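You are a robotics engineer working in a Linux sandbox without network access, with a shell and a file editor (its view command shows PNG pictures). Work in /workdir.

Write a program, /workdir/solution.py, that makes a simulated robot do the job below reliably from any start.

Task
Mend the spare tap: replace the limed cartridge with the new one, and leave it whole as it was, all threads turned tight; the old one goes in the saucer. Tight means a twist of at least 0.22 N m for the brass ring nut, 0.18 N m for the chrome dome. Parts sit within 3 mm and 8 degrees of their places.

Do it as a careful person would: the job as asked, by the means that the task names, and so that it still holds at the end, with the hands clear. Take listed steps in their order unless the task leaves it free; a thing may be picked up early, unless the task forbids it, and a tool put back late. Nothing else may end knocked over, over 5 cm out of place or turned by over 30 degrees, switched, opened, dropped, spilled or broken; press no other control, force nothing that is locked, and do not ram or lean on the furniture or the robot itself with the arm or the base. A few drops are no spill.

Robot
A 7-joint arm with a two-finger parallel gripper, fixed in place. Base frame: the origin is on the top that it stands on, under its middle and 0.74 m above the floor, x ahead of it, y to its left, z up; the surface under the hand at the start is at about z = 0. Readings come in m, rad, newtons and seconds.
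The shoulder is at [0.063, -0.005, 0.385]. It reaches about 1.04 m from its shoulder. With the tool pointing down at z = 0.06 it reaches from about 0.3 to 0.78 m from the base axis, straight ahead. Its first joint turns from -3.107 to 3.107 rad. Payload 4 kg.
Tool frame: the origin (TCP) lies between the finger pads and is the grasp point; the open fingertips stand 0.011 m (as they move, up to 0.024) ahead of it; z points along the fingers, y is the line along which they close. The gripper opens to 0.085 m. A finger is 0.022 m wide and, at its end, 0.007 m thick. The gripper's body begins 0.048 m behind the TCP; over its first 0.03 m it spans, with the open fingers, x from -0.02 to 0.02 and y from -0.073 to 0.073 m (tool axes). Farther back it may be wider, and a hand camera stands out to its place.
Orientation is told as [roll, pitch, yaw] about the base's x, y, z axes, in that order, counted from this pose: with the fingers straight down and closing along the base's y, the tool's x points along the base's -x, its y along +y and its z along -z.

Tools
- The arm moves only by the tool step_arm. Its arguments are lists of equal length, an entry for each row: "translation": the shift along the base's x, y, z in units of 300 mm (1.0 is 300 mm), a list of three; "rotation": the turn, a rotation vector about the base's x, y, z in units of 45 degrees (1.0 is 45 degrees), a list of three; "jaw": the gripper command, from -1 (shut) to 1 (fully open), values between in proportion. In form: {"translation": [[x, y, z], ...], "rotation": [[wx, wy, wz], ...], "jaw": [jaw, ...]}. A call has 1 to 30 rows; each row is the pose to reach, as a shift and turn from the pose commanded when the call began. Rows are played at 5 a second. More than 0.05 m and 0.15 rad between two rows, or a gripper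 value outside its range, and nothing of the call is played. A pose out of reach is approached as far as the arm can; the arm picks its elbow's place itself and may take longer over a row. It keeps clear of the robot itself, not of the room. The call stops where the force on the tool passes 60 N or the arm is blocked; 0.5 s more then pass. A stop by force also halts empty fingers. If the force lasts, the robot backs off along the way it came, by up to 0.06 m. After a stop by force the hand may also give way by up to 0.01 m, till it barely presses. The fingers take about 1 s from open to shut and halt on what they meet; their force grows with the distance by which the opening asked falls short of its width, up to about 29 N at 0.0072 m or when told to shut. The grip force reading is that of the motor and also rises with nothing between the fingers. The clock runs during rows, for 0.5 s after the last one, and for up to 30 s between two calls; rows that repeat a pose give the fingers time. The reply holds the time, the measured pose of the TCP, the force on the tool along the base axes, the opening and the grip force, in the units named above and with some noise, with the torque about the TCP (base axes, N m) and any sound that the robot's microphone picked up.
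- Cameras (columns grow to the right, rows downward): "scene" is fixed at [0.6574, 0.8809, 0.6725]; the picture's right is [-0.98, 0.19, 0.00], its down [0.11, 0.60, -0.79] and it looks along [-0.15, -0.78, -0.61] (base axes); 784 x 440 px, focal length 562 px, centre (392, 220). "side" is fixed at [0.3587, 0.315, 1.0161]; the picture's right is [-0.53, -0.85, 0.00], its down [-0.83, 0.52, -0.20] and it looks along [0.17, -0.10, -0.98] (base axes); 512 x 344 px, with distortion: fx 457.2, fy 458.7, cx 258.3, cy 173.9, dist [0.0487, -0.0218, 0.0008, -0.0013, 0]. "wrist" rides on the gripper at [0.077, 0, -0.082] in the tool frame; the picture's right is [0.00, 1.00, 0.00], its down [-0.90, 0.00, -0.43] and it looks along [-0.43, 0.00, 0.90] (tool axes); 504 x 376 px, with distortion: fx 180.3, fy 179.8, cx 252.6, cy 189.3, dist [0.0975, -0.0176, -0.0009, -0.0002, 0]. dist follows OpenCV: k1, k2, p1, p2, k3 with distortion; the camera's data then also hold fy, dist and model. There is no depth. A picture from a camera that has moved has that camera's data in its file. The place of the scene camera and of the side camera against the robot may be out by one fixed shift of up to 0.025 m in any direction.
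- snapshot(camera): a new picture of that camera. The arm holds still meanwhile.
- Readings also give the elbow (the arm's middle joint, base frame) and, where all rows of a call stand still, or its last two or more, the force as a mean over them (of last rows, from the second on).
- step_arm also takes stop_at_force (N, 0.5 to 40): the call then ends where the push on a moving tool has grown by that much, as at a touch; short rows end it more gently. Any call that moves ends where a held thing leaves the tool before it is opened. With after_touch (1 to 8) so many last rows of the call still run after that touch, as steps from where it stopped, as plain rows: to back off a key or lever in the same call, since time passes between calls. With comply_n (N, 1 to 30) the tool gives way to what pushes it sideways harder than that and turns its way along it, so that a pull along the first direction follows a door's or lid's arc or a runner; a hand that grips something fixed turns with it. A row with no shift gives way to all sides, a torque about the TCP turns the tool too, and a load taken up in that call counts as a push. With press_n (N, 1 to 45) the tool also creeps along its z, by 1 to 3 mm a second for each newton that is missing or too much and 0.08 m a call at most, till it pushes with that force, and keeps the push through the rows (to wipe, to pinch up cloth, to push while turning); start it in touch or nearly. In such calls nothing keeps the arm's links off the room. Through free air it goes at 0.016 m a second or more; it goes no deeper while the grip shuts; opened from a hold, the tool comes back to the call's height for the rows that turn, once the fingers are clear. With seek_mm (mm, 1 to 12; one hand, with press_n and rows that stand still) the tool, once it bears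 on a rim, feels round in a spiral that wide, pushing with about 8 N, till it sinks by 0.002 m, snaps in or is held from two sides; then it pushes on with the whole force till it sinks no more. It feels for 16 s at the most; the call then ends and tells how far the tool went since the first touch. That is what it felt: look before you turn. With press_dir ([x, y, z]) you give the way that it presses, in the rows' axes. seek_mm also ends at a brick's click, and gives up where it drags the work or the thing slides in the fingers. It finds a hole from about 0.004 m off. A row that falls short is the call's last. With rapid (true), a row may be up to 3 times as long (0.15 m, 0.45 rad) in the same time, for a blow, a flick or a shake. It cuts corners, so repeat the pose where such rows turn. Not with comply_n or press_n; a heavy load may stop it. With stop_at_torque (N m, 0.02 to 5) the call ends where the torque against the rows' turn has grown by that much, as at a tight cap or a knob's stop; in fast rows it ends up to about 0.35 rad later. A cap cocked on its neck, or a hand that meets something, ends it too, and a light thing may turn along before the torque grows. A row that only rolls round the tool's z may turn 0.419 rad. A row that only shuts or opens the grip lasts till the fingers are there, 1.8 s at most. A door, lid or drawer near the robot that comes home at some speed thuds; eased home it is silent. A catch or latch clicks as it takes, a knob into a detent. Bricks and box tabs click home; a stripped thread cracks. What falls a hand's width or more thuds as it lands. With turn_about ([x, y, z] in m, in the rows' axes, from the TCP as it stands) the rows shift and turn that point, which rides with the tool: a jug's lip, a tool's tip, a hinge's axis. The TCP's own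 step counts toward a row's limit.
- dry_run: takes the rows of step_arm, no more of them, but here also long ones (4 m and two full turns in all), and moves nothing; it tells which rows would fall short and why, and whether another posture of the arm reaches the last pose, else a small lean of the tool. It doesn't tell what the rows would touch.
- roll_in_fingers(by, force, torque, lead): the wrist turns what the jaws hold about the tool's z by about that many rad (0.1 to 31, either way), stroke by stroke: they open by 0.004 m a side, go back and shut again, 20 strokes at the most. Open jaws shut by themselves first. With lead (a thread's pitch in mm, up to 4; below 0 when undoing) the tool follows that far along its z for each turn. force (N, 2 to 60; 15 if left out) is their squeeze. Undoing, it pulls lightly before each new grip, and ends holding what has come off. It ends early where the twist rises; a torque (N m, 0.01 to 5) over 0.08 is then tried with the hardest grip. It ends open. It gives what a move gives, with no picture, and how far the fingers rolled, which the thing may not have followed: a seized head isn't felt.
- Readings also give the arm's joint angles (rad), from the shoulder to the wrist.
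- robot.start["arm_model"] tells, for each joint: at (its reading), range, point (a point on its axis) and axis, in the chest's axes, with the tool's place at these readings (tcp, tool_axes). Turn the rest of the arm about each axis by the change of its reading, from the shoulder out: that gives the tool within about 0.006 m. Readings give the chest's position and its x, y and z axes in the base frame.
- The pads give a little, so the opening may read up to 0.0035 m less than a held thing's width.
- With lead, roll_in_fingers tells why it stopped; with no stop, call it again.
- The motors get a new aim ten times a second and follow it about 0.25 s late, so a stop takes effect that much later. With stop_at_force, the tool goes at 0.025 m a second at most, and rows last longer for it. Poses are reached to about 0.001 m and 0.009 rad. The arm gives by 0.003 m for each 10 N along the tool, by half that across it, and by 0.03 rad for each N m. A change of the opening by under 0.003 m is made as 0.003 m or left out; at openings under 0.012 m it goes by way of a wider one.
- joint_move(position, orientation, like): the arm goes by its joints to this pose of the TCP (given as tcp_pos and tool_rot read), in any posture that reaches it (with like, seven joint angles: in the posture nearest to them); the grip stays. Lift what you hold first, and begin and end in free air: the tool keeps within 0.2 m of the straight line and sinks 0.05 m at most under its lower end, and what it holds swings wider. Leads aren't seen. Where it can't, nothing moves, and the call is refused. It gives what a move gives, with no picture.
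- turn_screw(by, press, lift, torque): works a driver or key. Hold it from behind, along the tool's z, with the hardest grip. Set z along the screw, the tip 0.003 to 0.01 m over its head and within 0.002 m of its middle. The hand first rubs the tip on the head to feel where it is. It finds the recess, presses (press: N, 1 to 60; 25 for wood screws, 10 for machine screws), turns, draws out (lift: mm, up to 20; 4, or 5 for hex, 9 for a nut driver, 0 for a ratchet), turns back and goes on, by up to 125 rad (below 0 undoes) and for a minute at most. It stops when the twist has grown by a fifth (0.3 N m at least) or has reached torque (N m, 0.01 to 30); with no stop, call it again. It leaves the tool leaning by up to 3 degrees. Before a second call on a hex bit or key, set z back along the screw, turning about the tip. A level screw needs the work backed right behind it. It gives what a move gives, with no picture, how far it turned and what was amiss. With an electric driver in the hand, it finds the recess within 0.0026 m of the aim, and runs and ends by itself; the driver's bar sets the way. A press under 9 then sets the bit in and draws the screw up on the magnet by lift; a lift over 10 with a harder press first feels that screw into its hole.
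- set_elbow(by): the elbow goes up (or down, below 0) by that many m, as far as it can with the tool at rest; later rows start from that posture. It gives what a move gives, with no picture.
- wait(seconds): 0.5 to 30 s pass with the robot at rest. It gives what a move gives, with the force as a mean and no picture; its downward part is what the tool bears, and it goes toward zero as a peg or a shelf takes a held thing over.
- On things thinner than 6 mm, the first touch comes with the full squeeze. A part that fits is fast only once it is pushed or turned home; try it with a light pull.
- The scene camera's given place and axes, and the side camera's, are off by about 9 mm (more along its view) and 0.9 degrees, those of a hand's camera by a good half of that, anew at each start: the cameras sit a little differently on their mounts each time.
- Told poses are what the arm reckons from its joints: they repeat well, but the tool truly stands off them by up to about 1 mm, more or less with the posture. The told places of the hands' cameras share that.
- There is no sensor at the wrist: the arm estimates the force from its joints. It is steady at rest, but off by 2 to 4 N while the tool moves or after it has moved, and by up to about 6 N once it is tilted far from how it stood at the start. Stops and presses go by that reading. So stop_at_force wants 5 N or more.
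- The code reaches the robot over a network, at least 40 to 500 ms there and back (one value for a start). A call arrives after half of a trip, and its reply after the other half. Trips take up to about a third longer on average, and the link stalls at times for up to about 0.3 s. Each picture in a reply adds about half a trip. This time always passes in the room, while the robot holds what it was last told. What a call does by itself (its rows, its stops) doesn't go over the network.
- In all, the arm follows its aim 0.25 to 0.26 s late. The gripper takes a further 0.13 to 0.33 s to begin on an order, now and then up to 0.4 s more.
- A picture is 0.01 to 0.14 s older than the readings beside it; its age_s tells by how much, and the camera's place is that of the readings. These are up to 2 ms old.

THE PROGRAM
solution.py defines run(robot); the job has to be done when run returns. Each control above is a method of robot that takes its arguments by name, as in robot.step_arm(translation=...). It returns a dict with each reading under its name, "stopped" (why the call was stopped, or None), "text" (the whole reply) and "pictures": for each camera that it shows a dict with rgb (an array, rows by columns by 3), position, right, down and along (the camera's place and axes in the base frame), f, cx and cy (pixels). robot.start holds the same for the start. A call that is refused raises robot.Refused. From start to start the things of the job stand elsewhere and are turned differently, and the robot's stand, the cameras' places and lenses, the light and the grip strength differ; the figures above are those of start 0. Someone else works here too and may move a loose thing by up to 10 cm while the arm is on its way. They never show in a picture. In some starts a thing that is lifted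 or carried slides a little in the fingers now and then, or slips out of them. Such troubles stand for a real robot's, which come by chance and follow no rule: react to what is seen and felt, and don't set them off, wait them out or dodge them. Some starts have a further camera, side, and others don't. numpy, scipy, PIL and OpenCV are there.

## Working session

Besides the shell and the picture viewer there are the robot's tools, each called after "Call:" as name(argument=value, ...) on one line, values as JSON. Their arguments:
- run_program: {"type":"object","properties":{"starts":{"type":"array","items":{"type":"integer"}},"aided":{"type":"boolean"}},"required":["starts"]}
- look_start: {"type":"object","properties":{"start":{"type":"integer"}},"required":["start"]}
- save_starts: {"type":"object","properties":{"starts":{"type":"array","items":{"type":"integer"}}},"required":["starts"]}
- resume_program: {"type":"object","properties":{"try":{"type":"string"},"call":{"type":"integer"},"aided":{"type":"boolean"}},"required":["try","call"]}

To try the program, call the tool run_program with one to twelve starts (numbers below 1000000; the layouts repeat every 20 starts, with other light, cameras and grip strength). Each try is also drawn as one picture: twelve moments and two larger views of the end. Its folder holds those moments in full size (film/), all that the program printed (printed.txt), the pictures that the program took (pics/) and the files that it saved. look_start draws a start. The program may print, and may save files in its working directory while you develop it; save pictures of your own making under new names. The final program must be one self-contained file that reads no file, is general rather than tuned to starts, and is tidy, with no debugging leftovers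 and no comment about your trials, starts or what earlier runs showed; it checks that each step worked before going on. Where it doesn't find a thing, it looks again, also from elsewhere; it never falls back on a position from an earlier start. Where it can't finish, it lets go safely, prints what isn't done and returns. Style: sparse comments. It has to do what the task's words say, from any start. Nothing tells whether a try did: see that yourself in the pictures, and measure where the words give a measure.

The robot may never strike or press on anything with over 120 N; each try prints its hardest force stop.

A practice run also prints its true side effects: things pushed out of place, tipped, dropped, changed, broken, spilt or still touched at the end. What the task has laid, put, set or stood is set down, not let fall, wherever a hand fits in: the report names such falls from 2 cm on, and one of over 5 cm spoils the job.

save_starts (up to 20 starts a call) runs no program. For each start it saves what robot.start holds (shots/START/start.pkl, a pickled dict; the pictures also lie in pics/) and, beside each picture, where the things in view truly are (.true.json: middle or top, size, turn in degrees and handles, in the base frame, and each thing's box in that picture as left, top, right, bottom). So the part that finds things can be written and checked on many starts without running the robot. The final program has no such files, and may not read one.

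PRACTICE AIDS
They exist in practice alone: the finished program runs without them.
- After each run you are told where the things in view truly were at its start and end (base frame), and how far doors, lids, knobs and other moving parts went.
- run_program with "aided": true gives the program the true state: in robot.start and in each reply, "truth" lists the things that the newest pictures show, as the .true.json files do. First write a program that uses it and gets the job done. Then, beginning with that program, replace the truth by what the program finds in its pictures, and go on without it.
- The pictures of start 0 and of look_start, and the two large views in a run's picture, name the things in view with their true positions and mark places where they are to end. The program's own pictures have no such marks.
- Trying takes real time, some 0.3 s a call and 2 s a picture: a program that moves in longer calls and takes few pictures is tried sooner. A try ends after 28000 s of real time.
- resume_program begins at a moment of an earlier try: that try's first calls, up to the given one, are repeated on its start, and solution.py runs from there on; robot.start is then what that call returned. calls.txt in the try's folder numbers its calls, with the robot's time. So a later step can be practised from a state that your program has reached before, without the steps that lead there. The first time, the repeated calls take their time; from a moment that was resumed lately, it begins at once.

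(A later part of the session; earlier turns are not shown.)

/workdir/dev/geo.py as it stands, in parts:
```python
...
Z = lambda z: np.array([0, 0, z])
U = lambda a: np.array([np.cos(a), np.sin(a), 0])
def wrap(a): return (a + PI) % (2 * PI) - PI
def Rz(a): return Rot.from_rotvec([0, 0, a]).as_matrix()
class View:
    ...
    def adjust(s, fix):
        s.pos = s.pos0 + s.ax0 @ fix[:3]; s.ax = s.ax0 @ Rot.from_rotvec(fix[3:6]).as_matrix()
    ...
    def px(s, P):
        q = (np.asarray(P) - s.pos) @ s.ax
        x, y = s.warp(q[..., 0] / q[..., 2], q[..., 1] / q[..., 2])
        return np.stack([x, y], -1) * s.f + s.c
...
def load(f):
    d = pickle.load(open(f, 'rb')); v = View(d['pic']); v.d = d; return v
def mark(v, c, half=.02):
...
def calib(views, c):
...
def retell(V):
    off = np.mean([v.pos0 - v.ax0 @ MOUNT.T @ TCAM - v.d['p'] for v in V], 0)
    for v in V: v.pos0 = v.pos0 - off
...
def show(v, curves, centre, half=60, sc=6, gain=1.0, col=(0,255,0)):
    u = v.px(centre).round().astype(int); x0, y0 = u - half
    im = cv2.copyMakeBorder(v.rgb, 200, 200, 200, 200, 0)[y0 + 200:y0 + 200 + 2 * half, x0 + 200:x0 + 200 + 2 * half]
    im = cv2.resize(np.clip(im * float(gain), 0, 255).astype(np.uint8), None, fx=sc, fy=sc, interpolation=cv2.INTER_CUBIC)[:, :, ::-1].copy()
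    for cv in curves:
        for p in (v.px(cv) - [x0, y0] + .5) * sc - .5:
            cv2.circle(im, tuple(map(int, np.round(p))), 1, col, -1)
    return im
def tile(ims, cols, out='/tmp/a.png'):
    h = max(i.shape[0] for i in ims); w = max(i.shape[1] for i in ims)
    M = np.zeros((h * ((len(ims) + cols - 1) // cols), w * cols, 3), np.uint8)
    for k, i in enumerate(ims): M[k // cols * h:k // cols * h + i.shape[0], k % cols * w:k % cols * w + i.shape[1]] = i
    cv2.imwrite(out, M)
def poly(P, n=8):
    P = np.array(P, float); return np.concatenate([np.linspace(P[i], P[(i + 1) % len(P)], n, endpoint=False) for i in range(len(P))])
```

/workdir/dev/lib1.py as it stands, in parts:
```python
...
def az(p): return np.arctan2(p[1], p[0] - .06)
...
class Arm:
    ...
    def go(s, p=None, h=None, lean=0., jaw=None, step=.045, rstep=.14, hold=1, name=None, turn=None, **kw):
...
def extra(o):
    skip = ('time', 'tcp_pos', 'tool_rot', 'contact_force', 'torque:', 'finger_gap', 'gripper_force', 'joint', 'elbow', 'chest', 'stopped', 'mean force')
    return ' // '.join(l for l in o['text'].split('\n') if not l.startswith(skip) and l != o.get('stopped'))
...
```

```bash
cd /workdir; cat runs/010_start8/printed.txt | head -20
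```

```text
None t 450.7 [0.4897 0.2908 0.1471] rot [0.002, -0.009, 3.084] F [0.43, -1.24, -0.75] T [0.37, 0.16, 0.2] gap 0.0707 q7 -0.634 the twist at the wrist rose to the torque asked for fingers rolled: 3.368 // strokes: 4
open p [0.4897 0.2912 0.1466] F [-0.2 -0.6 -1.5] Tz 0.19 gap 0.0749 h 119.9 q7 1.07   [('spa', 0.067, -171.0), ('bra', 0.134, -4.0)]
free p [0.4897 0.2908 0.147 ] F [-0.8 -1.2 -2.3] Tz -0.02 gap 0.0749 h 108.6 q7 0.91   [('spa', 0.067, -171.0), ('bra', 0.134, -4.0)]
shut p [0.4897 0.2907 0.1468] F [-1.1 -0.4 -1.6] Tz -0.11 gap 0.0476 h 108.6 q7 0.91   [('spa', 0.067, -171.0), ('bra', 0.134, -4.0)]
turn p [0.4897 0.2907 0.1467] F [ 2.   1.8 -0.5] Tz 0.27 gap 0.0476 h 106.7 q7 0.89   [('spa', 0.067, -171.0), ('bra', 0.134, -6.0)]
turn p [0.4898 0.2908 0.1466] F [0.  0.2 0.4] Tz 0.63 gap 0.0476 h 104.4 q7 0.85   [('spa', 0.067, -171.0), ('bra', 0.134, -8.0)]
turn p [0.4897 0.2908 0.1465] F [-2.8 -0.2 -1.5] Tz 0.56 gap 0.0476 h 102.2 q7 0.82   [('spa', 0.067, -171.0), ('bra', 0.133, -9.0)]
turn p [0.4896 0.2908 0.1468] F [-3.  -1.7 -1.2] Tz 0.70 gap 0.0476 h 100.1 q7 0.79   [('spa', 0.067, -171.0), ('bra', 0.133, -11.0)]
turn p [0.4897 0.2908 0.1471] F [-1.2 -1.  -1.6] Tz 0.84 gap 0.0476 h 98.0 q7 0.76   [('spa', 0.067, -171.0), ('bra', 0.133, -13.0)]
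turn p [0.4896 0.2908 0.1472] F [-1.8 -0.8 -1.5] Tz 0.99 gap 0.0476 h 95.7 q7 0.73   [('spa', 0.067, -172.0), ('bra', 0.133, -14.0)]
turn p [0.4896 0.2911 0.1474] F [ 0.7  1.9 -2.2] Tz 0.79 gap 0.0481 h 93.6 q7 0.70   [('spa', 0.067, -172.0), ('bra', 0.133, -14.0)]
turn p [0.4896 0.2909 0.1475] F [-0.7  0.6 -2.3] Tz 0.41 gap 0.0481 h 91.2 q7 0.67   [('spa', 0.067, -172.0), ('bra', 0.133, -15.0)]
turn p [0.4897 0.2914 0.1477] F [-0.7  0.8 -2.7] Tz 0.80 gap 0.0484 h 88.8 q7 0.64   [('spa', 0.067, -172.0), ('bra', 0.133, -15.0)]
turn p [0.4895 0.2905 0.1477] F [-2.1 -0.3 -2.1] Tz 0.48 gap 0.0484 h 86.3 q7 0.60   [('spa', 0.067, -172.0), ('bra', 0.133, -15.0)]
turn p [0.4895 0.2905 0.1477] F [-1.1 -1.4 -1. ] Tz 0.34 gap 0.0484 h 83.9 q7 0.56   [('spa', 0.067, -172.0), ('bra', 0.133, -15.0)]
turn p [0.4896 0.2909 0.1478] F [-0.4 -0.2 -0.7] Tz 0.37 gap 0.0481 h 81.4 q7 0.53   [('spa', 0.067, -172.0), ('bra', 0.133, -15.0)]
turn p [0.4895 0.2906 0.1477] F [ 1.7  0.2 -1.7] Tz -0.37 gap 0.0481 h 78.6 q7 0.49   [('spa', 0.067, -172.0), ('bra', 0.133, -15.0)]
turn p [0.4895 0.2906 0.1476] F [ 1.5 -0.5 -1.1] Tz -0.12 gap 0.0476 h 76.5 q7 0.47   [('spa', 0.067, -172.0), ('bra', 0.133, -15.0)]
turn p [0.4895 0.2905 0.1475] F [-0.4 -0.2  0.3] Tz 0.77 gap 0.0476 h 74.9 q7 0.44   [('spa', 0.067, -172.0), ('bra', 0.133, -15.0)]
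turn p [0.4896 0.2907 0.1474] F [-0.6  0.1 -1.1] Tz 1.04 gap 0.0476 h 73.1 q7 0.42   [('spa', 0.067, -172.0), ('bra', 0.133, -15.0)]
```

```bash
cd /workdir; cat > dev/exp2.py <<'EOF'
def run(robot):
    a = Arm(robot); T = a.truth
    c = a.p.copy(); A = az(c)
    def st(n):
        o = a.o; h = np.degrees(np.arctan2(a.R[0, 1], -a.R[1, 1]))
        w = [robot.wait(seconds=.5)['torque'][2] for _ in range(3)]
        s = '%s Tz %.2f %s gap %.4f h %.1f %s %s' % (n, o['torque'][2], w, a.gap, h, (o['stopped'] or '')[:70], extra(o))
        o = robot.snapshot(camera='wrist')
        print(s, [(t['name'][:3], t['yaw']) for t in o['truth'] if 'dome' in t['name'] or 'body' in t['name']])
    a.jaw = .8
    a.go(c, A + 1.5, hold=2); st('open')
    for k in range(4): a.go(turn=-.04, hold=3); st('free')
    a.go(jaw=-1, hold=6); st('shut')
    for k in range(12):
        a.go(turn=-.04, hold=3); st('turn')
    a.go(jaw=.8, hold=6); st('open')
    print(robot.wait(seconds=2)['text'])
EOF
cat dev/lib1.py dev/exp2.py > solution.py
```

```text
(no output)
```

Call:
resume_program(try="008_start8", call=163, aided=true)

```text
start 8: the program ran to its end; ended at 635 s after 97 calls; force stops 0; side effects: none; picture: runs/011_start8/film.png
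truly, at the start (base frame, m): spare tap body middle [0.536, 0.298, 0.067], turned -171.0 degrees; new cartridge middle [0.432, 0.084, 0.033], turned -134.0 degrees; chrome dome middle [0.49, 0.291, 0.137], turned -171.0 degrees; chrome lever middle [0.526, 0.296, 0.173], turned -171.0 degrees; scrap top [0.818, 0.402, 0.005], turned -160.0 degrees
truly, at the end (base frame, m): spare tap body middle [0.536, 0.298, 0.067], turned -171.0 degrees; new cartridge middle [0.488, 0.29, 0.139], turned -171.0 degrees; brass ring nut middle [0.49, 0.291, 0.134], turned -4.0 degrees; chrome dome middle [0.49, 0.291, 0.137], turned 8.0 degrees; chrome lever middle [0.253, 0.344, 0.016], turned -171.0 degrees; limed cartridge middle [0.819, 0.402, 0.038], turned -152.0 degrees; scrap top [0.818, 0.402, 0.005], turned -160.0 degrees; spare tap leaflet middle [0.713, 0.024, 0.133], turned -126.0 degrees; saucer middle [0.818, 0.402, 0.011], turned -160.0 degrees
None t 532.3 [0.4896 0.2907 0.1459] rot [-0.009, -0.004, 1.307] F [0.5, 0.03, -1.33] T [0.04, -0.23, 0.24] gap 0.0668 q7 -2.019 the twist at the wrist rose to the torque asked for fingers rolled: 11.903 // strokes: 6
open Tz 0.23 [0.23, 0.22, 0.23] gap 0.0767 h 120.3   [('spa', -171.0), ('chr', 14.0)]
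free Tz 0.15 [0.15, 0.15, 0.15] gap 0.0767 h 118.0   [('spa', -171.0), ('chr', 14.0)]
free Tz 0.04 [0.03, 0.04, 0.03] gap 0.0767 h 115.6   [('spa', -171.0), ('chr', 14.0)]
free Tz -0.01 [0.0, 0.0, 0.0] gap 0.0767 h 113.4   [('spa', -171.0), ('chr', 14.0)]
free Tz 0.14 [0.13, 0.13, 0.14] gap 0.0767 h 111.2   [('spa', -171.0), ('chr', 14.0)]
shut Tz 0.13 [0.13, 0.13, 0.13] gap 0.0536 h 111.2   [('spa', -171.0), ('chr', 14.0)]
turn Tz 0.38 [0.38, 0.33, 0.32] gap 0.0536 h 109.4   [('spa', -171.0), ('chr', 13.0)]
turn Tz 0.50 [0.53, 0.51, 0.49] gap 0.0536 h 106.9   [('spa', -171.0), ('chr', 10.0)]
turn Tz 0.46 [0.44, 0.4, 0.39] gap 0.0536 h 104.7   [('spa', -171.0), ('chr', 8.0)]
turn Tz 0.30 [0.32, 0.31, 0.24] gap 0.0536 h 102.3   [('spa', -171.0), ('chr', 8.0)]
turn Tz 0.39 [0.33, 0.39, 0.39] gap 0.0533 h 100.3   [('spa', -171.0), ('chr', 8.0)]
turn Tz 1.17 [1.16, 1.13, 1.1] gap 0.0533 h 98.7   [('spa', -171.0), ('chr', 8.0)]
turn Tz 1.33 [1.28, 1.21, 1.28] gap 0.0533 h 96.9   [('spa', -171.0), ('chr', 8.0)]
turn Tz 1.07 [1.04, 1.01, 1.01] gap 0.0536 h 94.5   [('spa', -171.0), ('chr', 8.0)]
turn Tz 0.98 [0.96, 0.96, 0.97] gap 0.0536 h 92.0   [('spa', -171.0), ('chr', 8.0)]
turn Tz 0.72 [0.69, 0.7, 0.67] gap 0.0541 h 89.5   [('spa', -171.0), ('chr', 8.0)]
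turn Tz 0.82 [0.78, 0.79, 0.74] gap 0.0541 h 86.9   [('spa', -171.0), ('chr', 8.0)]
turn Tz 0.72 [0.76, 0.71, 0.72] gap 0.0541 h 84.9   [('spa', -171.0), ('chr', 8.0)]
open Tz 0.07 [0.07, 0.07, 0.06] gap 0.0767 h 83.3   [('spa', -171.0), ('chr', 8.0)]
time: 635.3
tcp_pos: [0.4898, 0.2903, 0.146]
tool_rot: [-0.003, 0.004, -1.688]
contact_force: [-1.2, 0.2, -1.6]
mean force: [-1.26, 0.13, -1.48]
torque: [0.01, -0.22, 0.06]
finger_gap: 0.0767
gripper_force: 0.1
joint angles: [0.379, 0.829, -0.354, 1.569, 0.354, 0.808, 0.579]
elbow: [0.349, 0.1089, 0.671]
chest position: [0.0, -0.0001, 0.3849]
chest axes: [[1.0, 0.0, 0.0], [0.0, 1.0, 0.0], [0.0, 0.0, 1.0]]
```

```bash
cd /workdir; cat > /tmp/t1.py <<'EOF'
import sys; sys.path.insert(0,'dev')
from geo import *
F=sorted(glob.glob('runs/008_start8/*.pkl')); V={f.split('/')[-1][3:-4]:load(f) for f in F}
retell(list(V.values()))
c=np.array([.4897,.2907,.189])
x,r,sd=calib([V['k%d'%i] for i in range(6)],c); print(x,r.std(),sd)
for v in V.values(): v.adjust(x[:6])
pickle.dump(V,open('/tmp/V8.pkl','wb'))
ims=[]
for n,z in [('k2',.12),('k5',.12),('dome_lift',.12),('nut_lift',.13),('tap_empty',.13),('tap_new',.13),('new_done',.14),('nut_done',.14)]:
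    ims.append(show(V[n],[],np.r_[c[:2],z],half=58,sc=4,gain=1.3))
tile(ims,4)
EOF
python3 /tmp/t1.py
```

```text
[-0.0005  0.0055 -0.0055 -0.0038 -0.007  -0.0037  0.49    0.2907  0.1889] 0.10535443689749857 [0.0009 0.0011 0.001  0.0069 0.0063 0.0039 0.0001 0.0001 0.0005]
```

View /tmp/a.png

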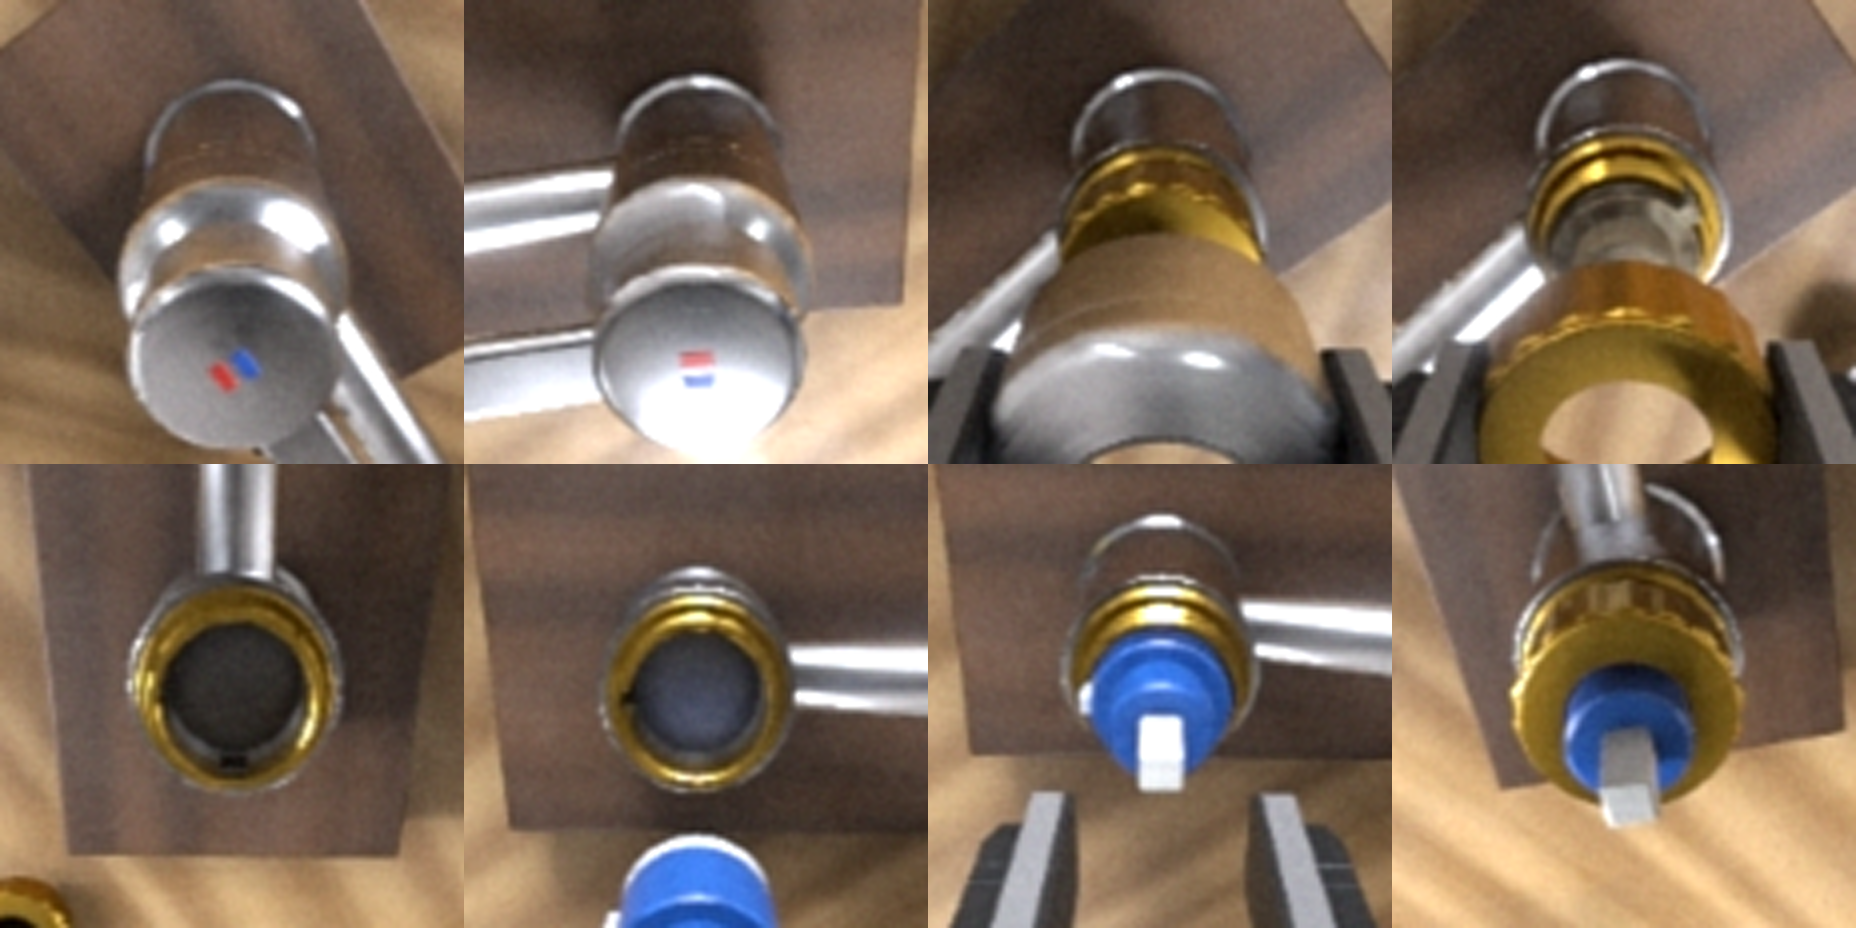

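```bash
cd /workdir; cat > /tmp/t2.py <<'EOF'
import sys,json; sys.path.insert(0,'dev')
from geo import *
for s in range(20):
    T={}
    for f in glob.glob('shots/%d/pics/*.true.json'%s)+glob.glob('shots/%d/*.true.json'%s):
        j=json.load(open(f)); j=j if isinstance(j,list) else j.get('things',j)
        for t in j: T[t['name']]=t
    b=T['spare tap body']; y=np.radians(b['yaw']); c=np.array(b['centre'])+.0468*U(y)
    L=T.get('spare tap leaflet'); out=''
    if L:
        ly=np.radians(L['yaw']); q=Rz(ly).T@(c-np.array(L['centre'])); out='tap in leaflet frame %s %s'%(q[:2],L['size'])
        if 'new cartridge' in T: out+=' new %s'%(Rz(ly).T@(np.array(T['new cartridge']['centre'])-np.array(L['centre'])))[:2]
        if 'scrap' in T: out+=' sau %s'%(Rz(ly).T@(np.array(T['scrap']['top'])-np.array(L['centre'])))[:2]
        out+=' relyaw %.0f'%np.degrees(wrap(y-ly))
    print(s,b['size'],c[:2],out)
V=pickle.load(open('/tmp/V8.pkl','rb'))
c=np.array([.49,.2907,0]); y=np.radians(-171)
ims=[]
for n in ['k0','k3','k4','tap0','nut_held','nut_laid']:
    v=V[n]; cur=[]
    for z in (.04,0): cur.append(poly([c+Rz(y)@np.array([a,b,z]) for a,b in [(.075,.065),(.075,-.065),(-.095,-.065),(-.095,.065)]],12))
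    ims.append(show(v,cur,c+Z(.04) if 'nut' not in n else c+Rz(y)@np.array([.075,-.065,.02]),half=105,sc=3,gain=1.4))
tile(ims,3)
EOF
python3 /tmp/t2.py
```

```text
0 [0.244, 0.13, 0.134] [0.4981 0.193 ] tap in leaflet frame [-0.1147 -0.3255] [0.42, 0.193, 0.265] new [ 0.0603 -0.2397] sau [-0.419  -0.2867] relyaw 40
1 [0.244, 0.13, 0.134] [ 0.4279 -0.0939] tap in leaflet frame [-0.1919 -0.2905] [0.42, 0.193, 0.265] new [ 0.0339 -0.2088] sau [-0.4917 -0.1587] relyaw -36
2 [0.244, 0.13, 0.134] [0.5758 0.0661] 
3 [0.244, 0.13, 0.134] [0.5427 0.0626] tap in leaflet frame [-0.1866 -0.2196] [0.42, 0.193, 0.265] new [ 0.0133 -0.2784] sau [-0.4705 -0.2338] relyaw 32
4 [0.244, 0.13, 0.134] [0.5171 0.2671] tap in leaflet frame [-0.0817 -0.2322] [0.42, 0.193, 0.265] new [ 0.0923 -0.2923] sau [-0.3542 -0.2059] relyaw 31
5 [0.244, 0.13, 0.134] [0.0317 0.4539] tap in leaflet frame [-0.1678 -0.3115] [0.42, 0.193, 0.265] new [ 0.0296 -0.2017] sau [-0.5121 -0.2221] relyaw -20
6 [0.244, 0.13, 0.134] [0.5128 0.1532] 
7 [0.244, 0.13, 0.134] [0.4692 0.2393] 
8 [0.244, 0.13, 0.134] [0.4898 0.2907] 
9 [0.244, 0.13, 0.134] [0.4809 0.3237] tap in leaflet frame [-0.1885 -0.2914] [0.42, 0.193, 0.265] new [ 0.0187 -0.2323] sau [-0.483  -0.1899] relyaw -27
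10 [0.244, 0.13, 0.134] [0.5527 0.1633] 
11 [0.244, 0.13, 0.134] [0.4935 0.1948] tap in leaflet frame [-0.1212 -0.2313] [0.42, 0.193, 0.265] new [ 0.0407 -0.2759] sau [-0.4006 -0.1648] relyaw 6
12 [0.244, 0.13, 0.134] [0.5786 0.2865] tap in leaflet frame [-0.1169 -0.3461] [0.42, 0.193, 0.265] new [ 0.1272 -0.2875] sau [-0.3352 -0.2798] relyaw -69
13 [0.244, 0.13, 0.134] [0.5555 0.1891] tap in leaflet frame [ 0.0248 -0.2206] [0.42, 0.193, 0.265] new [ 0.1936 -0.2643] sau [-0.272  -0.1911] relyaw 6
14 [0.244, 0.13, 0.134] [0.5251 0.2943] 
15 [0.244, 0.13, 0.134] [0.4408 0.0882] tap in leaflet frame [-0.1366 -0.264 ] [0.42, 0.193, 0.265] new [ 0.0151 -0.2287] sau [-0.4048 -0.2597] relyaw 13
16 [0.244, 0.13, 0.134] [0.5512 0.0822] tap in leaflet frame [-0.0551 -0.2211] [0.42, 0.193, 0.265] new [ 0.1079 -0.2614] sau [-0.3752 -0.2636] relyaw 43
17 [0.244, 0.13, 0.134] [0.4757 0.2709] tap in leaflet frame [ 0.0284 -0.2748] [0.42, 0.193, 0.265] new [ 0.1654 -0.2765] sau [-0.2626 -0.2733] relyaw 23
18 [0.244, 0.13, 0.134] [0.4416 0.1328] 
19 [0.244, 0.13, 0.134] [0.4317 0.2738] 
```

View /tmp/a.png

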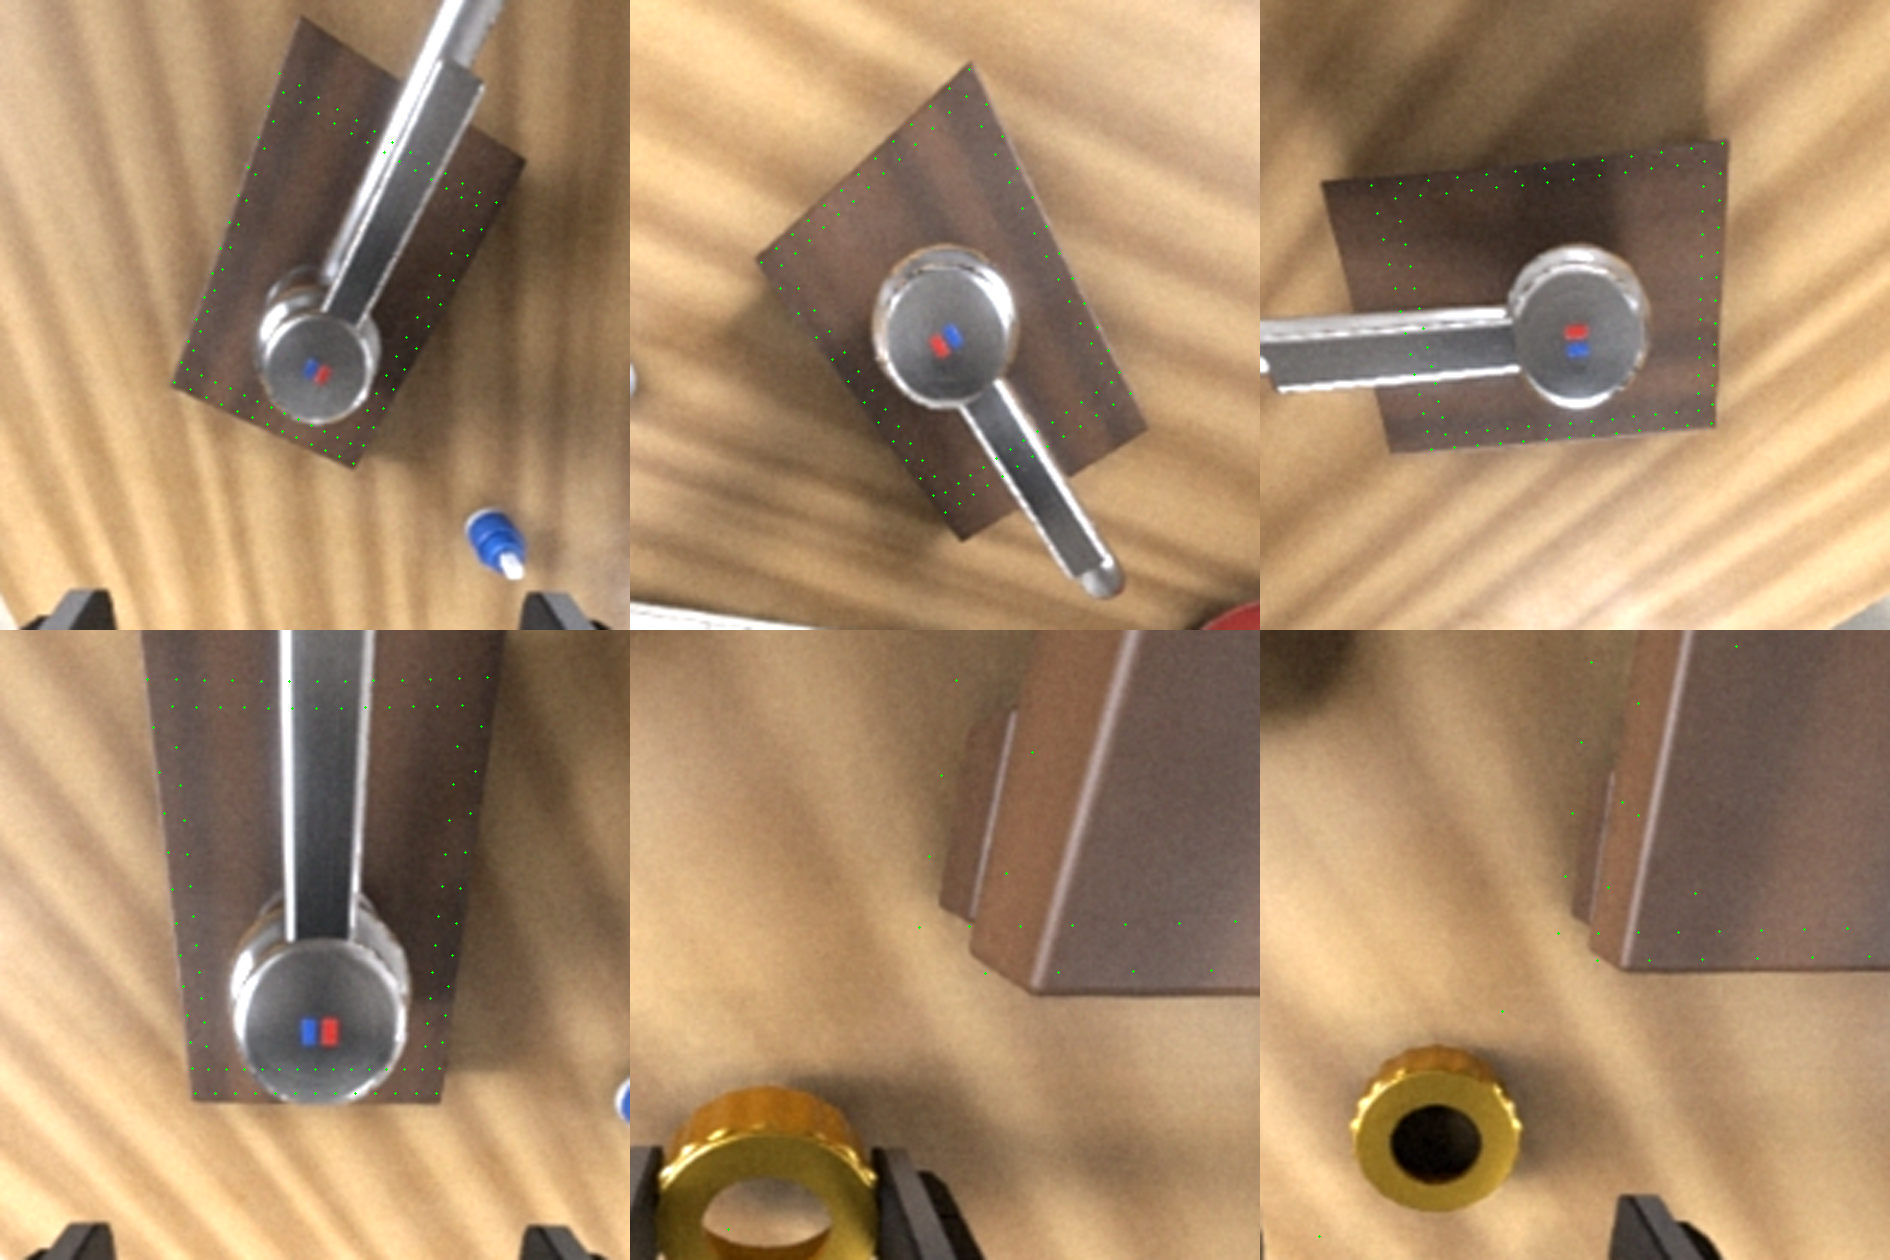

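```bash
cd /workdir; cat > /tmp/t3.py <<'EOF'
import sys,json; sys.path.insert(0,'dev')
from geo import *
def sample(img,uv):
    uv=uv.astype(np.float32); return cv2.remap(img,uv[...,0],uv[...,1],cv2.INTER_CUBIC,borderMode=cv2.BORDER_REPLICATE)
def probe(v,P,N,reach):
    # N: outward 3D direction, T tangent = z x N
    T=np.cross([0,0,1.],N); uv=v.px(P); t=v.px(P+1e-3*T)-uv; t/=np.linalg.norm(t,axis=1,keepdims=True)
    n=np.stack([t[:,1],-t[:,0]],1); n*=np.sign(((v.px(P+1e-3*N)-uv)*n).sum(1))[:,None]
    s=np.arange(-reach-1,reach+1.01,.5)
    g=v.rgb.astype(np.float32)
    pr=np.mean([sample(g,uv[:,None]+s[:,None]*n[:,None]+k*t[:,None]) for k in (-1,0,1)],0)
    pr=pr[...,0]*.6+pr[...,1]*.4
    d=pr[:,4:]-pr[:,:-4]; ss=s[2:-2]; m=pr[:,4:]+pr[:,:-4]+20
    i=np.clip((d/m).argmax(1),1,len(ss)-2); k=np.arange(len(P))
    for _ in range(2): i=np.clip(i+np.argmax([d[k,i-1],d[k,i],d[k,i+1]],0)-1,1,len(ss)-2)
    a,b,c=d[k,i-1],d[k,i],d[k,i+1]; off=ss[i]+.25*np.clip((a-c)/np.minimum(a-2*b+c,-1e-6),-2,2)
    ok=(b/m[k,i]>.08)&(uv[:,0]>5)&(uv[:,0]<499)&(uv[:,1]>5)&(uv[:,1]<215)
    return uv+off[:,None]*n,n,ok
def block(b):
    back,front,w,z=b; t=np.linspace(.04,.96,24); P=[];N=[]
    for s in (1,-1):
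        P+=[[back-(back+front)*k,s*w,z] for k in t]; N+=[[0,s,0]]*len(t)
    for x,s in ((back,1),(-front,-1)):
        P+=[[x,w*(2*k-1),z] for k in t]; N+=[[s,0,0]]*len(t)
    return np.array(P),np.array(N,float)
for st in (0,2,3,4,6,7,8,9,10,11,12,13):
    F=sorted(glob.glob('runs/008_start%d/*.pkl'%st))[:8]; V=[load(f) for f in F]; retell(V)
    t=V[2].d['truth']; c=np.array(t['chrome dome']['centre']); c[2]=.189; y=np.radians(t['spare tap body']['yaw'])
    x,r,sd=calib(V[1:7],c); x0=x.copy()
    for v in V: v.adjust(x[:6])
    uv=[v.px(mark(v,x[6:9])[1].mean(0)) for v in V[1:]]
    p=np.r_[x,y,.075,.125,.065,.05]
    def W(p):
        P,N=block(p[10:]); return P@Rz(p[9]).T+[p[6],p[7],0],N@Rz(p[9]).T
    for reach in (6,3,2,2):
        P,N=W(p); obs=[]
        for v in V:
            v.adjust(p[:6]); q,n,ok=probe(v,P,N,reach); ok&=((v.pos-P)*N).sum(1)<0; obs.append((q,n,ok))
        def res(p):
            P,N=W(p); r=[]
            for v,(q,n,ok) in zip(V,obs):
                v.adjust(p[:6]); r.extend(((v.px(P)-q)*n).sum(1)[ok]/.3)
            for v,u in zip(V[1:],uv): r.extend((v.px(p[6:9])-u)/.07)
            return np.r_[r,(p[8]-.189)/.0003]
        s=least_squares(res,p,x_scale=.001,loss='cauchy',f_scale=1.5); p=s.x
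    r=res(p)
    print(st,'dims',p[10:]*1000,'mark',(p[6:9]-c)*1000,'old',(x0[6:8]-c[:2])*1000,'dyaw %.2f'%np.degrees(p[9]-y),'mad %.2f'%(np.median(abs(r))*.3),'markres %.2f'%(r[-15:-1].std()*.07),(p[:6]-x0[:6])*1000)
EOF
python3 /tmp/t3.py
```

```text
0 dims [ 75.1385 113.5043  65.113   47.5392] mark [ 0.342   0.6975 -6.2897] old [0.3235 0.6992] dyaw 0.52 mad 0.18 markres 0.20 [ 0.3495 -2.9232  5.1715 -1.5811 -2.4     0.4432]
2 dims [ 74.4283 115.0635  64.7906  48.0066] mark [-0.0316  0.5315 -5.5911] old [-0.0477  0.5364] dyaw -0.20 mad 0.15 markres 0.12 [ 0.2747 -3.0141  4.3788 -4.4779 -1.7811  0.6806]
3 dims [ 75.0478 114.8112  65.0026  46.4778] mark [ 0.1542 -0.4698 -6.9036] old [ 0.0546 -0.3342] dyaw 0.27 mad 0.15 markres 0.19 [ -0.6403  -4.9682   4.4486 -11.942    3.5209  -0.0759]
4 dims [ 74.0302 114.0484  64.8868  48.4996] mark [ 0.8012 -0.5609 -4.9873] old [ 0.6275 -0.4961] dyaw 0.26 mad 0.12 markres 0.24 [-0.0243 -2.2175  4.4294 -1.1911 -0.4512  0.9466]
6 dims [ 74.1342 114.5913  64.8118  47.053 ] mark [-0.0104  0.3451 -7.458 ] old [-0.0323  0.1962] dyaw 0.37 mad 0.18 markres 0.15 [ 1.3418 -2.8996  6.5228  1.188  -8.9335  4.4387]
7 dims [ 74.4542 115.0576  64.7833  47.3829] mark [ 0.1579  0.1965 -6.5549] old [0.1731 0.1442] dyaw 0.50 mad 0.14 markres 0.13 [ 0.24   -2.2222  6.1867  3.3871 -0.9722  0.5916]
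8 dims [ 74.8667 115.1712  64.0907  46.3509] mark [-0.2083 -1.3852 -8.1404] old [-0.091 -0.302] dyaw -0.56 mad 0.13 markres 0.87 [ 0.4038 -3.3192  6.389  -1.2525 -1.032  -0.3402]
9 dims [ 74.0329 114.7282  64.3832  48.813 ] mark [ 0.4587 -0.9387 -5.847 ] old [ 0.4774 -0.3122] dyaw -0.28 mad 0.20 markres 0.60 [ 0.921  -2.416   5.253  -1.4062 -4.7505  2.7794]
10 dims [ 75.152  114.9358  64.52    47.4575] mark [-0.4749 -1.1227 -5.466 ] old [-0.2306 -0.7756] dyaw -0.13 mad 0.10 markres 0.42 [ 0.7245 -2.3362  5.4103  0.1665 -3.1448  3.8646]
11 dims [ 75.1067 114.6222  64.9674  46.9312] mark [ 0.5613  0.0019 -6.7749] old [0.5884 0.0178] dyaw 0.11 mad 0.14 markres 0.12 [-0.2644 -2.8435  5.9621 -0.0921  2.1762 -0.5316]
12 dims [ 74.1392 114.6004  64.1005  47.1562] mark [-0.6212 -0.1093 -7.6638] old [-0.506   0.0164] dyaw -0.08 mad 0.13 markres 0.19 [ 0.4758 -2.8148  7.5015  3.6291 -3.1246  1.9461]
13 dims [ 74.9476 114.663   64.815   46.8538] mark [-0.0912 -0.5012 -6.8574] old [-0.2999 -0.4804] dyaw -0.12 mad 0.16 markres 0.25 [ 0.0268 -2.3777  7.1411  4.4024  0.886  -0.6292]
```

```bash
cd /workdir; grep -n "" runs/008_start8/calls.txt | sed -n '108,118p;132,138p;157,163p;180,192p' | cut -d: -f2 | tr '\n' ';'; cat > dev/exp3.py <<'EOF'
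def run(robot):
    a = Arm(robot); a.jaw = -1
    p0 = a.p.copy(); h0 = np.arctan2(a.R[0, 1], -a.R[1, 1])
    key = 'new' if a.gap < .02 else 'lever' if a.gap < .045 else 'nut' if a.gap < .05 else 'dome'
    z = dict(new=.18, lever=.181, nut=.1475, dome=.145)[key]
    c = np.array([.4897, .2906, 0])
    for dx, dy, da in [(0, 0, 0), (1, 0, 0), (-1, 0, 0), (0, 1, 0), (0, -1, 0), (2, 0, 0), (0, 2, 0), (-2, 0, 0), (0, -2, 0), (0, 0, 4), (0, 0, -4), (0, 0, 8), (0, 0, -8), (0, 0, 14), (3, 0, 0), (0, 3, 0)]:
        if da and key in ('nut', 'dome'): continue
        q = c + Rz(h0) @ [dx / 1000, dy / 1000, 0]
        a.go(q + Z(z + .036), h0 + np.radians(da), hold=2)
        o = a.go(q + Z(z - .001 + (.003 if key == 'lever' else 0)), stop_at_force=6)
        p = a.p.copy(); F = a.F
        t = [(t['name'][:3], t['centre'], t['yaw'], t['tilt']) for t in robot.snapshot(camera='wrist')['truth'] if key in t['name'] or 'body' in t['name']]
        print(key, dx, dy, da, 'dz %.1f' % ((p[2] - z) * 1000), 'F', F, bool(o['stopped']), 'gap', a.gap, t)
        a.go(q + Z(z + .036), step=.02)
EOF
cat dev/lib1.py dev/exp3.py > solution.py
```

```text
108 315.9 s step_arm;109 316.0 s snapshot;110 317.1 s step_arm;111 317.2 s snapshot;112 318.2 s step_arm;113 320.4 s step_arm;114 320.5 s snapshot;115 323.0 s step_arm;116 324.0 s step_arm;117 324.1 s snapshot;118 325.6 s step_arm;132 340.1 s snapshot;133 341.4 s step_arm;134 341.5 s snapshot;135 342.5 s step_arm;136 344.5 s step_arm;137 344.6 s snapshot;138 411.4 s roll_in_fingers;157 467.4 s snapshot;158 468.6 s step_arm;159 468.7 s snapshot;160 469.8 s step_arm;161 471.8 s step_arm;162 471.9 s snapshot;163 532.3 s roll_in_fingers;180 551.5 s step_arm;181 551.6 s snapshot;182 552.7 s step_arm;183 552.8 s snapshot;184 553.8 s step_arm;185 555.5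 s step_arm;186 555.6 s snapshot;187 556.8 s step_arm;188 559.4 s step_arm;189 560.6 s step_arm;190 560.7 s snapshot;
```

Call:
resume_program(try="008_start8", call=110, aided=true)

```text
start 8: the program ran to its end; ended at 390 s after 64 calls; force stops 0; side effects: tp new is still touched; picture: runs/012_start8/film.png
truly, at the start (base frame, m): spare tap body middle [0.536, 0.298, 0.067], turned -171.0 degrees; new cartridge middle [0.432, 0.084, 0.033], turned -134.0 degrees; chrome dome middle [0.49, 0.291, 0.137], turned -171.0 degrees; chrome lever middle [0.526, 0.296, 0.173], turned -171.0 degrees; scrap top [0.818, 0.402, 0.005], turned -160.0 degrees
truly, at the end (base frame, m): spare tap body middle [0.536, 0.298, 0.067], turned -171.0 degrees; new cartridge middle [0.485, 0.29, 0.175], turned -171.0 degrees; brass ring nut middle [0.348, 0.368, 0.01], turned 9.0 degrees; chrome dome middle [0.456, 0.458, 0.019], turned 9.0 degrees; chrome lever middle [0.253, 0.344, 0.016], turned -171.0 degrees; limed cartridge middle [0.819, 0.402, 0.038], turned -152.0 degrees; scrap top [0.818, 0.402, 0.005], turned -160.0 degrees; spare tap leaflet middle [0.713, 0.024, 0.133], turned -126.0 degrees; saucer middle [0.818, 0.402, 0.011], turned -160.0 degrees
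new 0 0 0 dz -0.1 F [-0.5  0.8 -0.6] False gap 0.0088 [('spa', [0.536, 0.298, 0.067], -171.0, 0), ('new', [0.489, 0.291, 0.139], -171.0, 1)]
new 1 0 0 dz -0.1 F [-1.9  0.7 -0.3] False gap 0.0088 [('spa', [0.536, 0.298, 0.067], -171.0, 0), ('new', [0.489, 0.291, 0.139], -171.0, 0)]
new -1 0 0 dz -0.2 F [0.4 1.2 0.2] False gap 0.0088 [('spa', [0.536, 0.298, 0.067], -171.0, 0), ('new', [0.489, 0.29, 0.139], -171.0, 0)]
new 0 1 0 dz -0.3 F [1.1 1.3 0.1] False gap 0.0088 [('spa', [0.536, 0.298, 0.067], -171.0, 0), ('new', [0.488, 0.291, 0.139], -171.0, 0)]
new 0 -1 0 dz -0.1 F [-0.8  0.1 -1. ] False gap 0.0088 [('spa', [0.536, 0.298, 0.067], -171.0, 0), ('new', [0.489, 0.29, 0.139], -171.0, 0)]
new 2 0 0 dz 0.0 F [-0.3 -3.6  1.9] False gap 0.0088 [('spa', [0.536, 0.298, 0.067], -171.0, 0), ('new', [0.489, 0.291, 0.139], -171.0, 1)]
new 0 2 0 dz -0.2 F [0.6 0.1 1.1] True gap 0.0088 [('spa', [0.536, 0.298, 0.067], -171.0, 0), ('new', [0.488, 0.291, 0.139], -171.0, 0)]
new -2 0 0 dz -0.3 F [ 1.7  0.8 -1.3] False gap 0.0088 [('spa', [0.536, 0.298, 0.067], -171.0, 0), ('new', [0.489, 0.29, 0.139], -171.0, 0)]
new 0 -2 0 dz 26.3 F [-0.7 -1.5 -0.7] True gap 0.0088 [('spa', [0.536, 0.298, 0.067], -171.0, 0), ('new', [0.491, 0.291, 0.166], -171.0, 0)]
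new 0 0 4 dz -0.1 F [-0.6 -1.2  0.9] False gap 0.0088 [('spa', [0.536, 0.298, 0.067], -171.0, 0), ('new', [0.489, 0.291, 0.139], -167.0, 0)]
new 0 0 -4 dz -0.4 F [-1.4 -1.   1.9] False gap 0.0088 [('spa', [0.536, 0.298, 0.067], -171.0, 0), ('new', [0.489, 0.29, 0.139], -175.0, 0)]
new 0 0 8 dz 16.5 F [-0.1 -0.8 -0.4] True gap 0.0088 [('spa', [0.536, 0.298, 0.067], -171.0, 0), ('new', [0.49, 0.291, 0.156], -163.0, 0)]
new 0 0 -8 dz 16.8 F [ 0.4 -1.6 -1.1] True gap 0.0088 [('spa', [0.536, 0.298, 0.067], -171.0, 0), ('new', [0.489, 0.29, 0.156], -179.0, 0)]
new 0 0 14 dz 18.4 F [-1.3 -0.2  0.7] True gap 0.0088 [('spa', [0.536, 0.298, 0.067], -171.0, 0), ('new', [0.488, 0.29, 0.158], -157.0, 0)]
new 3 0 0 dz 27.9 F [-0.6 -0.4  0.3] True gap 0.0088 [('spa', [0.536, 0.298, 0.067], -171.0, 0), ('new', [0.487, 0.294, 0.167], -171.0, 0)]
new 0 3 0 dz 26.1 F [-0.1 -0.6 -1.8] True gap 0.0088 [('spa', [0.536, 0.298, 0.067], -171.0, 0), ('new', [0.487, 0.29, 0.166], -171.0, 0)]
```

Call:
resume_program(try="008_start8", call=133, aided=true)

```text
start 8: the program ran to its end; ended at 413 s after 64 calls; force stops 0; side effects: none; picture: runs/013_start8/film.png
truly, at the start (base frame, m): spare tap body middle [0.536, 0.298, 0.067], turned -171.0 degrees; new cartridge middle [0.432, 0.084, 0.033], turned -134.0 degrees; chrome dome middle [0.49, 0.291, 0.137], turned -171.0 degrees; chrome lever middle [0.526, 0.296, 0.173], turned -171.0 degrees; scrap top [0.818, 0.402, 0.005], turned -160.0 degrees
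truly, at the end (base frame, m): spare tap body middle [0.536, 0.298, 0.067], turned -171.0 degrees; new cartridge middle [0.489, 0.29, 0.139], turned -171.0 degrees; brass ring nut middle [0.348, 0.366, 0.01], turned 8.0 degrees; chrome dome middle [0.456, 0.458, 0.019], turned 9.0 degrees; chrome lever middle [0.253, 0.344, 0.016], turned -171.0 degrees; limed cartridge middle [0.819, 0.402, 0.038], turned -152.0 degrees; scrap top [0.818, 0.402, 0.005], turned -160.0 degrees; spare tap leaflet middle [0.713, 0.024, 0.133], turned -126.0 degrees; saucer middle [0.818, 0.402, 0.011], turned -160.0 degrees
new 0 0 0 dz 16.0 F [-0.4 -0.6  0. ] True gap 0.0 [('spa', [0.536, 0.298, 0.067], -171.0, 0), ('new', [0.489, 0.29, 0.139], -171.0, 0)]
new 1 0 0 dz 16.0 F [-1.7  0.7 -0.5] True gap 0.0 [('spa', [0.536, 0.298, 0.067], -171.0, 0), ('new', [0.489, 0.291, 0.139], -171.0, 0)]
new -1 0 0 dz 15.9 F [ 0.4 -1.   0.2] True gap 0.0 [('spa', [0.536, 0.298, 0.067], -171.0, 0), ('new', [0.489, 0.291, 0.139], -171.0, 0)]
new 0 1 0 dz 16.0 F [-0.8 -0.3  0.6] True gap 0.0 [('spa', [0.536, 0.298, 0.067], -171.0, 0), ('new', [0.489, 0.291, 0.139], -171.0, 0)]
new 0 -1 0 dz 16.0 F [-0.3 -0.8 -0.7] True gap 0.0 [('spa', [0.536, 0.298, 0.067], -171.0, 0), ('new', [0.489, 0.29, 0.139], -171.0, 1)]
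new 2 0 0 dz 15.7 F [-1.2 -0.6 -0.1] True gap 0.0 [('spa', [0.536, 0.298, 0.067], -171.0, 0), ('new', [0.489, 0.291, 0.139], -171.0, 0)]
new 0 2 0 dz 15.7 F [-1.2 -0.1 -0.3] True gap 0.0 [('spa', [0.536, 0.298, 0.067], -171.0, 0), ('new', [0.489, 0.291, 0.139], -171.0, 0)]
new -2 0 0 dz 15.9 F [-0.8 -1.8 -0.6] True gap 0.0 [('spa', [0.536, 0.298, 0.067], -171.0, 0), ('new', [0.489, 0.291, 0.139], -171.0, 0)]
new 0 -2 0 dz 15.8 F [-0.6 -1.3 -0.8] True gap 0.0 [('spa', [0.536, 0.298, 0.067], -171.0, 0), ('new', [0.489, 0.29, 0.139], -171.0, 0)]
new 0 0 4 dz 15.9 F [-0.1 -0.5  0.3] True gap 0.0 [('spa', [0.536, 0.298, 0.067], -171.0, 0), ('new', [0.489, 0.291, 0.139], -171.0, 0)]
new 0 0 -4 dz 16.0 F [-0.6 -1.9 -0.1] True gap 0.0 [('spa', [0.536, 0.298, 0.067], -171.0, 0), ('new', [0.489, 0.29, 0.139], -171.0, 0)]
new 0 0 8 dz 15.9 F [ 1.  -0.5 -0.5] True gap 0.0 [('spa', [0.536, 0.298, 0.067], -171.0, 0), ('new', [0.489, 0.29, 0.139], -171.0, 0)]
new 0 0 -8 dz 15.9 F [-1.3 -1.7  1.4] True gap 0.0 [('spa', [0.536, 0.298, 0.067], -171.0, 0), ('new', [0.489, 0.29, 0.139], -171.0, 0)]
new 0 0 14 dz 15.9 F [-0.8 -1.3 -0.2] True gap 0.0 [('spa', [0.536, 0.298, 0.067], -171.0, 0), ('new', [0.489, 0.29, 0.139], -171.0, 0)]
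new 3 0 0 dz 15.8 F [-0.1 -1.1  1.8] True gap 0.0 [('spa', [0.536, 0.298, 0.067], -171.0, 0), ('new', [0.489, 0.29, 0.139], -171.0, 0)]
new 0 3 0 dz 16.0 F [-1.2 -0.2  0.2] True gap 0.0 [('spa', [0.536, 0.298, 0.067], -171.0, 0), ('new', [0.489, 0.291, 0.139], -171.0, 0)]
```

Call:
resume_program(try="008_start8", call=158, aided=true)

```text
start 8: the program ran to its end; ended at 511 s after 44 calls; force stops 0; side effects: tp dome is still touched; picture: runs/014_start8/film.png
truly, at the start (base frame, m): spare tap body middle [0.536, 0.298, 0.067], turned -171.0 degrees; new cartridge middle [0.432, 0.084, 0.033], turned -134.0 degrees; chrome dome middle [0.49, 0.291, 0.137], turned -171.0 degrees; chrome lever middle [0.526, 0.296, 0.173], turned -171.0 degrees; scrap top [0.818, 0.402, 0.005], turned -160.0 degrees
truly, at the end (base frame, m): spare tap body middle [0.527, 0.294, 0.067], turned -173.0 degrees; new cartridge middle [0.479, 0.288, 0.139], turned -173.0 degrees; brass ring nut middle [0.48, 0.288, 0.134], turned -5.0 degrees; chrome dome middle [0.49, 0.293, 0.173], turned 9.0 degrees; chrome lever middle [0.253, 0.344, 0.016], turned -171.0 degrees; limed cartridge middle [0.819, 0.402, 0.038], turned -152.0 degrees; scrap top [0.818, 0.402, 0.005], turned -160.0 degrees; spare tap leaflet middle [0.713, 0.024, 0.133], turned -126.0 degrees; saucer middle [0.818, 0.402, 0.011], turned -160.0 degrees
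dome 0 0 0 dz 3.5 F [-0.2  0.2  1.4] True gap 0.0528 [('spa', [0.536, 0.298, 0.067], -171.0, 0), ('chr', [0.49, 0.291, 0.14], 9.0, 0)]
dome 1 0 0 dz 25.4 F [-2.5 -2.3  0.4] True gap 0.0528 [('spa', [0.527, 0.294, 0.067], -173.0, 0), ('chr', [0.491, 0.29, 0.162], 9.0, 0)]
dome -1 0 0 dz 25.1 F [-1.1 -1.1  0.4] True gap 0.0528 [('spa', [0.527, 0.294, 0.067], -173.0, 0), ('chr', [0.489, 0.29, 0.162], 9.0, 0)]
dome 0 1 0 dz 25.4 F [ 0.2  0.3 -0.1] True gap 0.0528 [('spa', [0.527, 0.294, 0.067], -173.0, 0), ('chr', [0.49, 0.292, 0.162], 9.0, 0)]
dome 0 -1 0 dz 25.4 F [-0.9 -1.3 -1.8] True gap 0.0528 [('spa', [0.527, 0.294, 0.067], -173.0, 0), ('chr', [0.49, 0.29, 0.162], 9.0, 0)]
dome 2 0 0 dz 25.3 F [-1.6 -0.1  0.1] True gap 0.0528 [('spa', [0.527, 0.294, 0.067], -173.0, 0), ('chr', [0.492, 0.291, 0.162], 9.0, 1)]
dome 0 2 0 dz 25.3 F [-2.4  0.1  1.8] True gap 0.0528 [('spa', [0.527, 0.294, 0.067], -173.0, 0), ('chr', [0.49, 0.293, 0.162], 9.0, 0)]
dome -2 0 0 dz 25.4 F [-1.6 -2.6  0. ] True gap 0.0528 [('spa', [0.527, 0.294, 0.067], -173.0, 0), ('chr', [0.489, 0.291, 0.162], 9.0, 1)]
dome 0 -2 0 dz 25.3 F [-0.1 -0.3  0.1] True gap 0.0528 [('spa', [0.527, 0.294, 0.067], -173.0, 0), ('chr', [0.491, 0.289, 0.162], 9.0, 0)]
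dome 3 0 0 dz 35.4 F [-1.3 -1.2 -0.5] True gap 0.0528 [('spa', [0.527, 0.294, 0.067], -173.0, 0), ('chr', [0.494, 0.291, 0.172], 9.0, 1)]
dome 0 3 0 dz 25.5 F [-1.9 -0.2  0.4] True gap 0.0528 [('spa', [0.527, 0.294, 0.067], -173.0, 0), ('chr', [0.49, 0.294, 0.162], 9.0, 1)]
```

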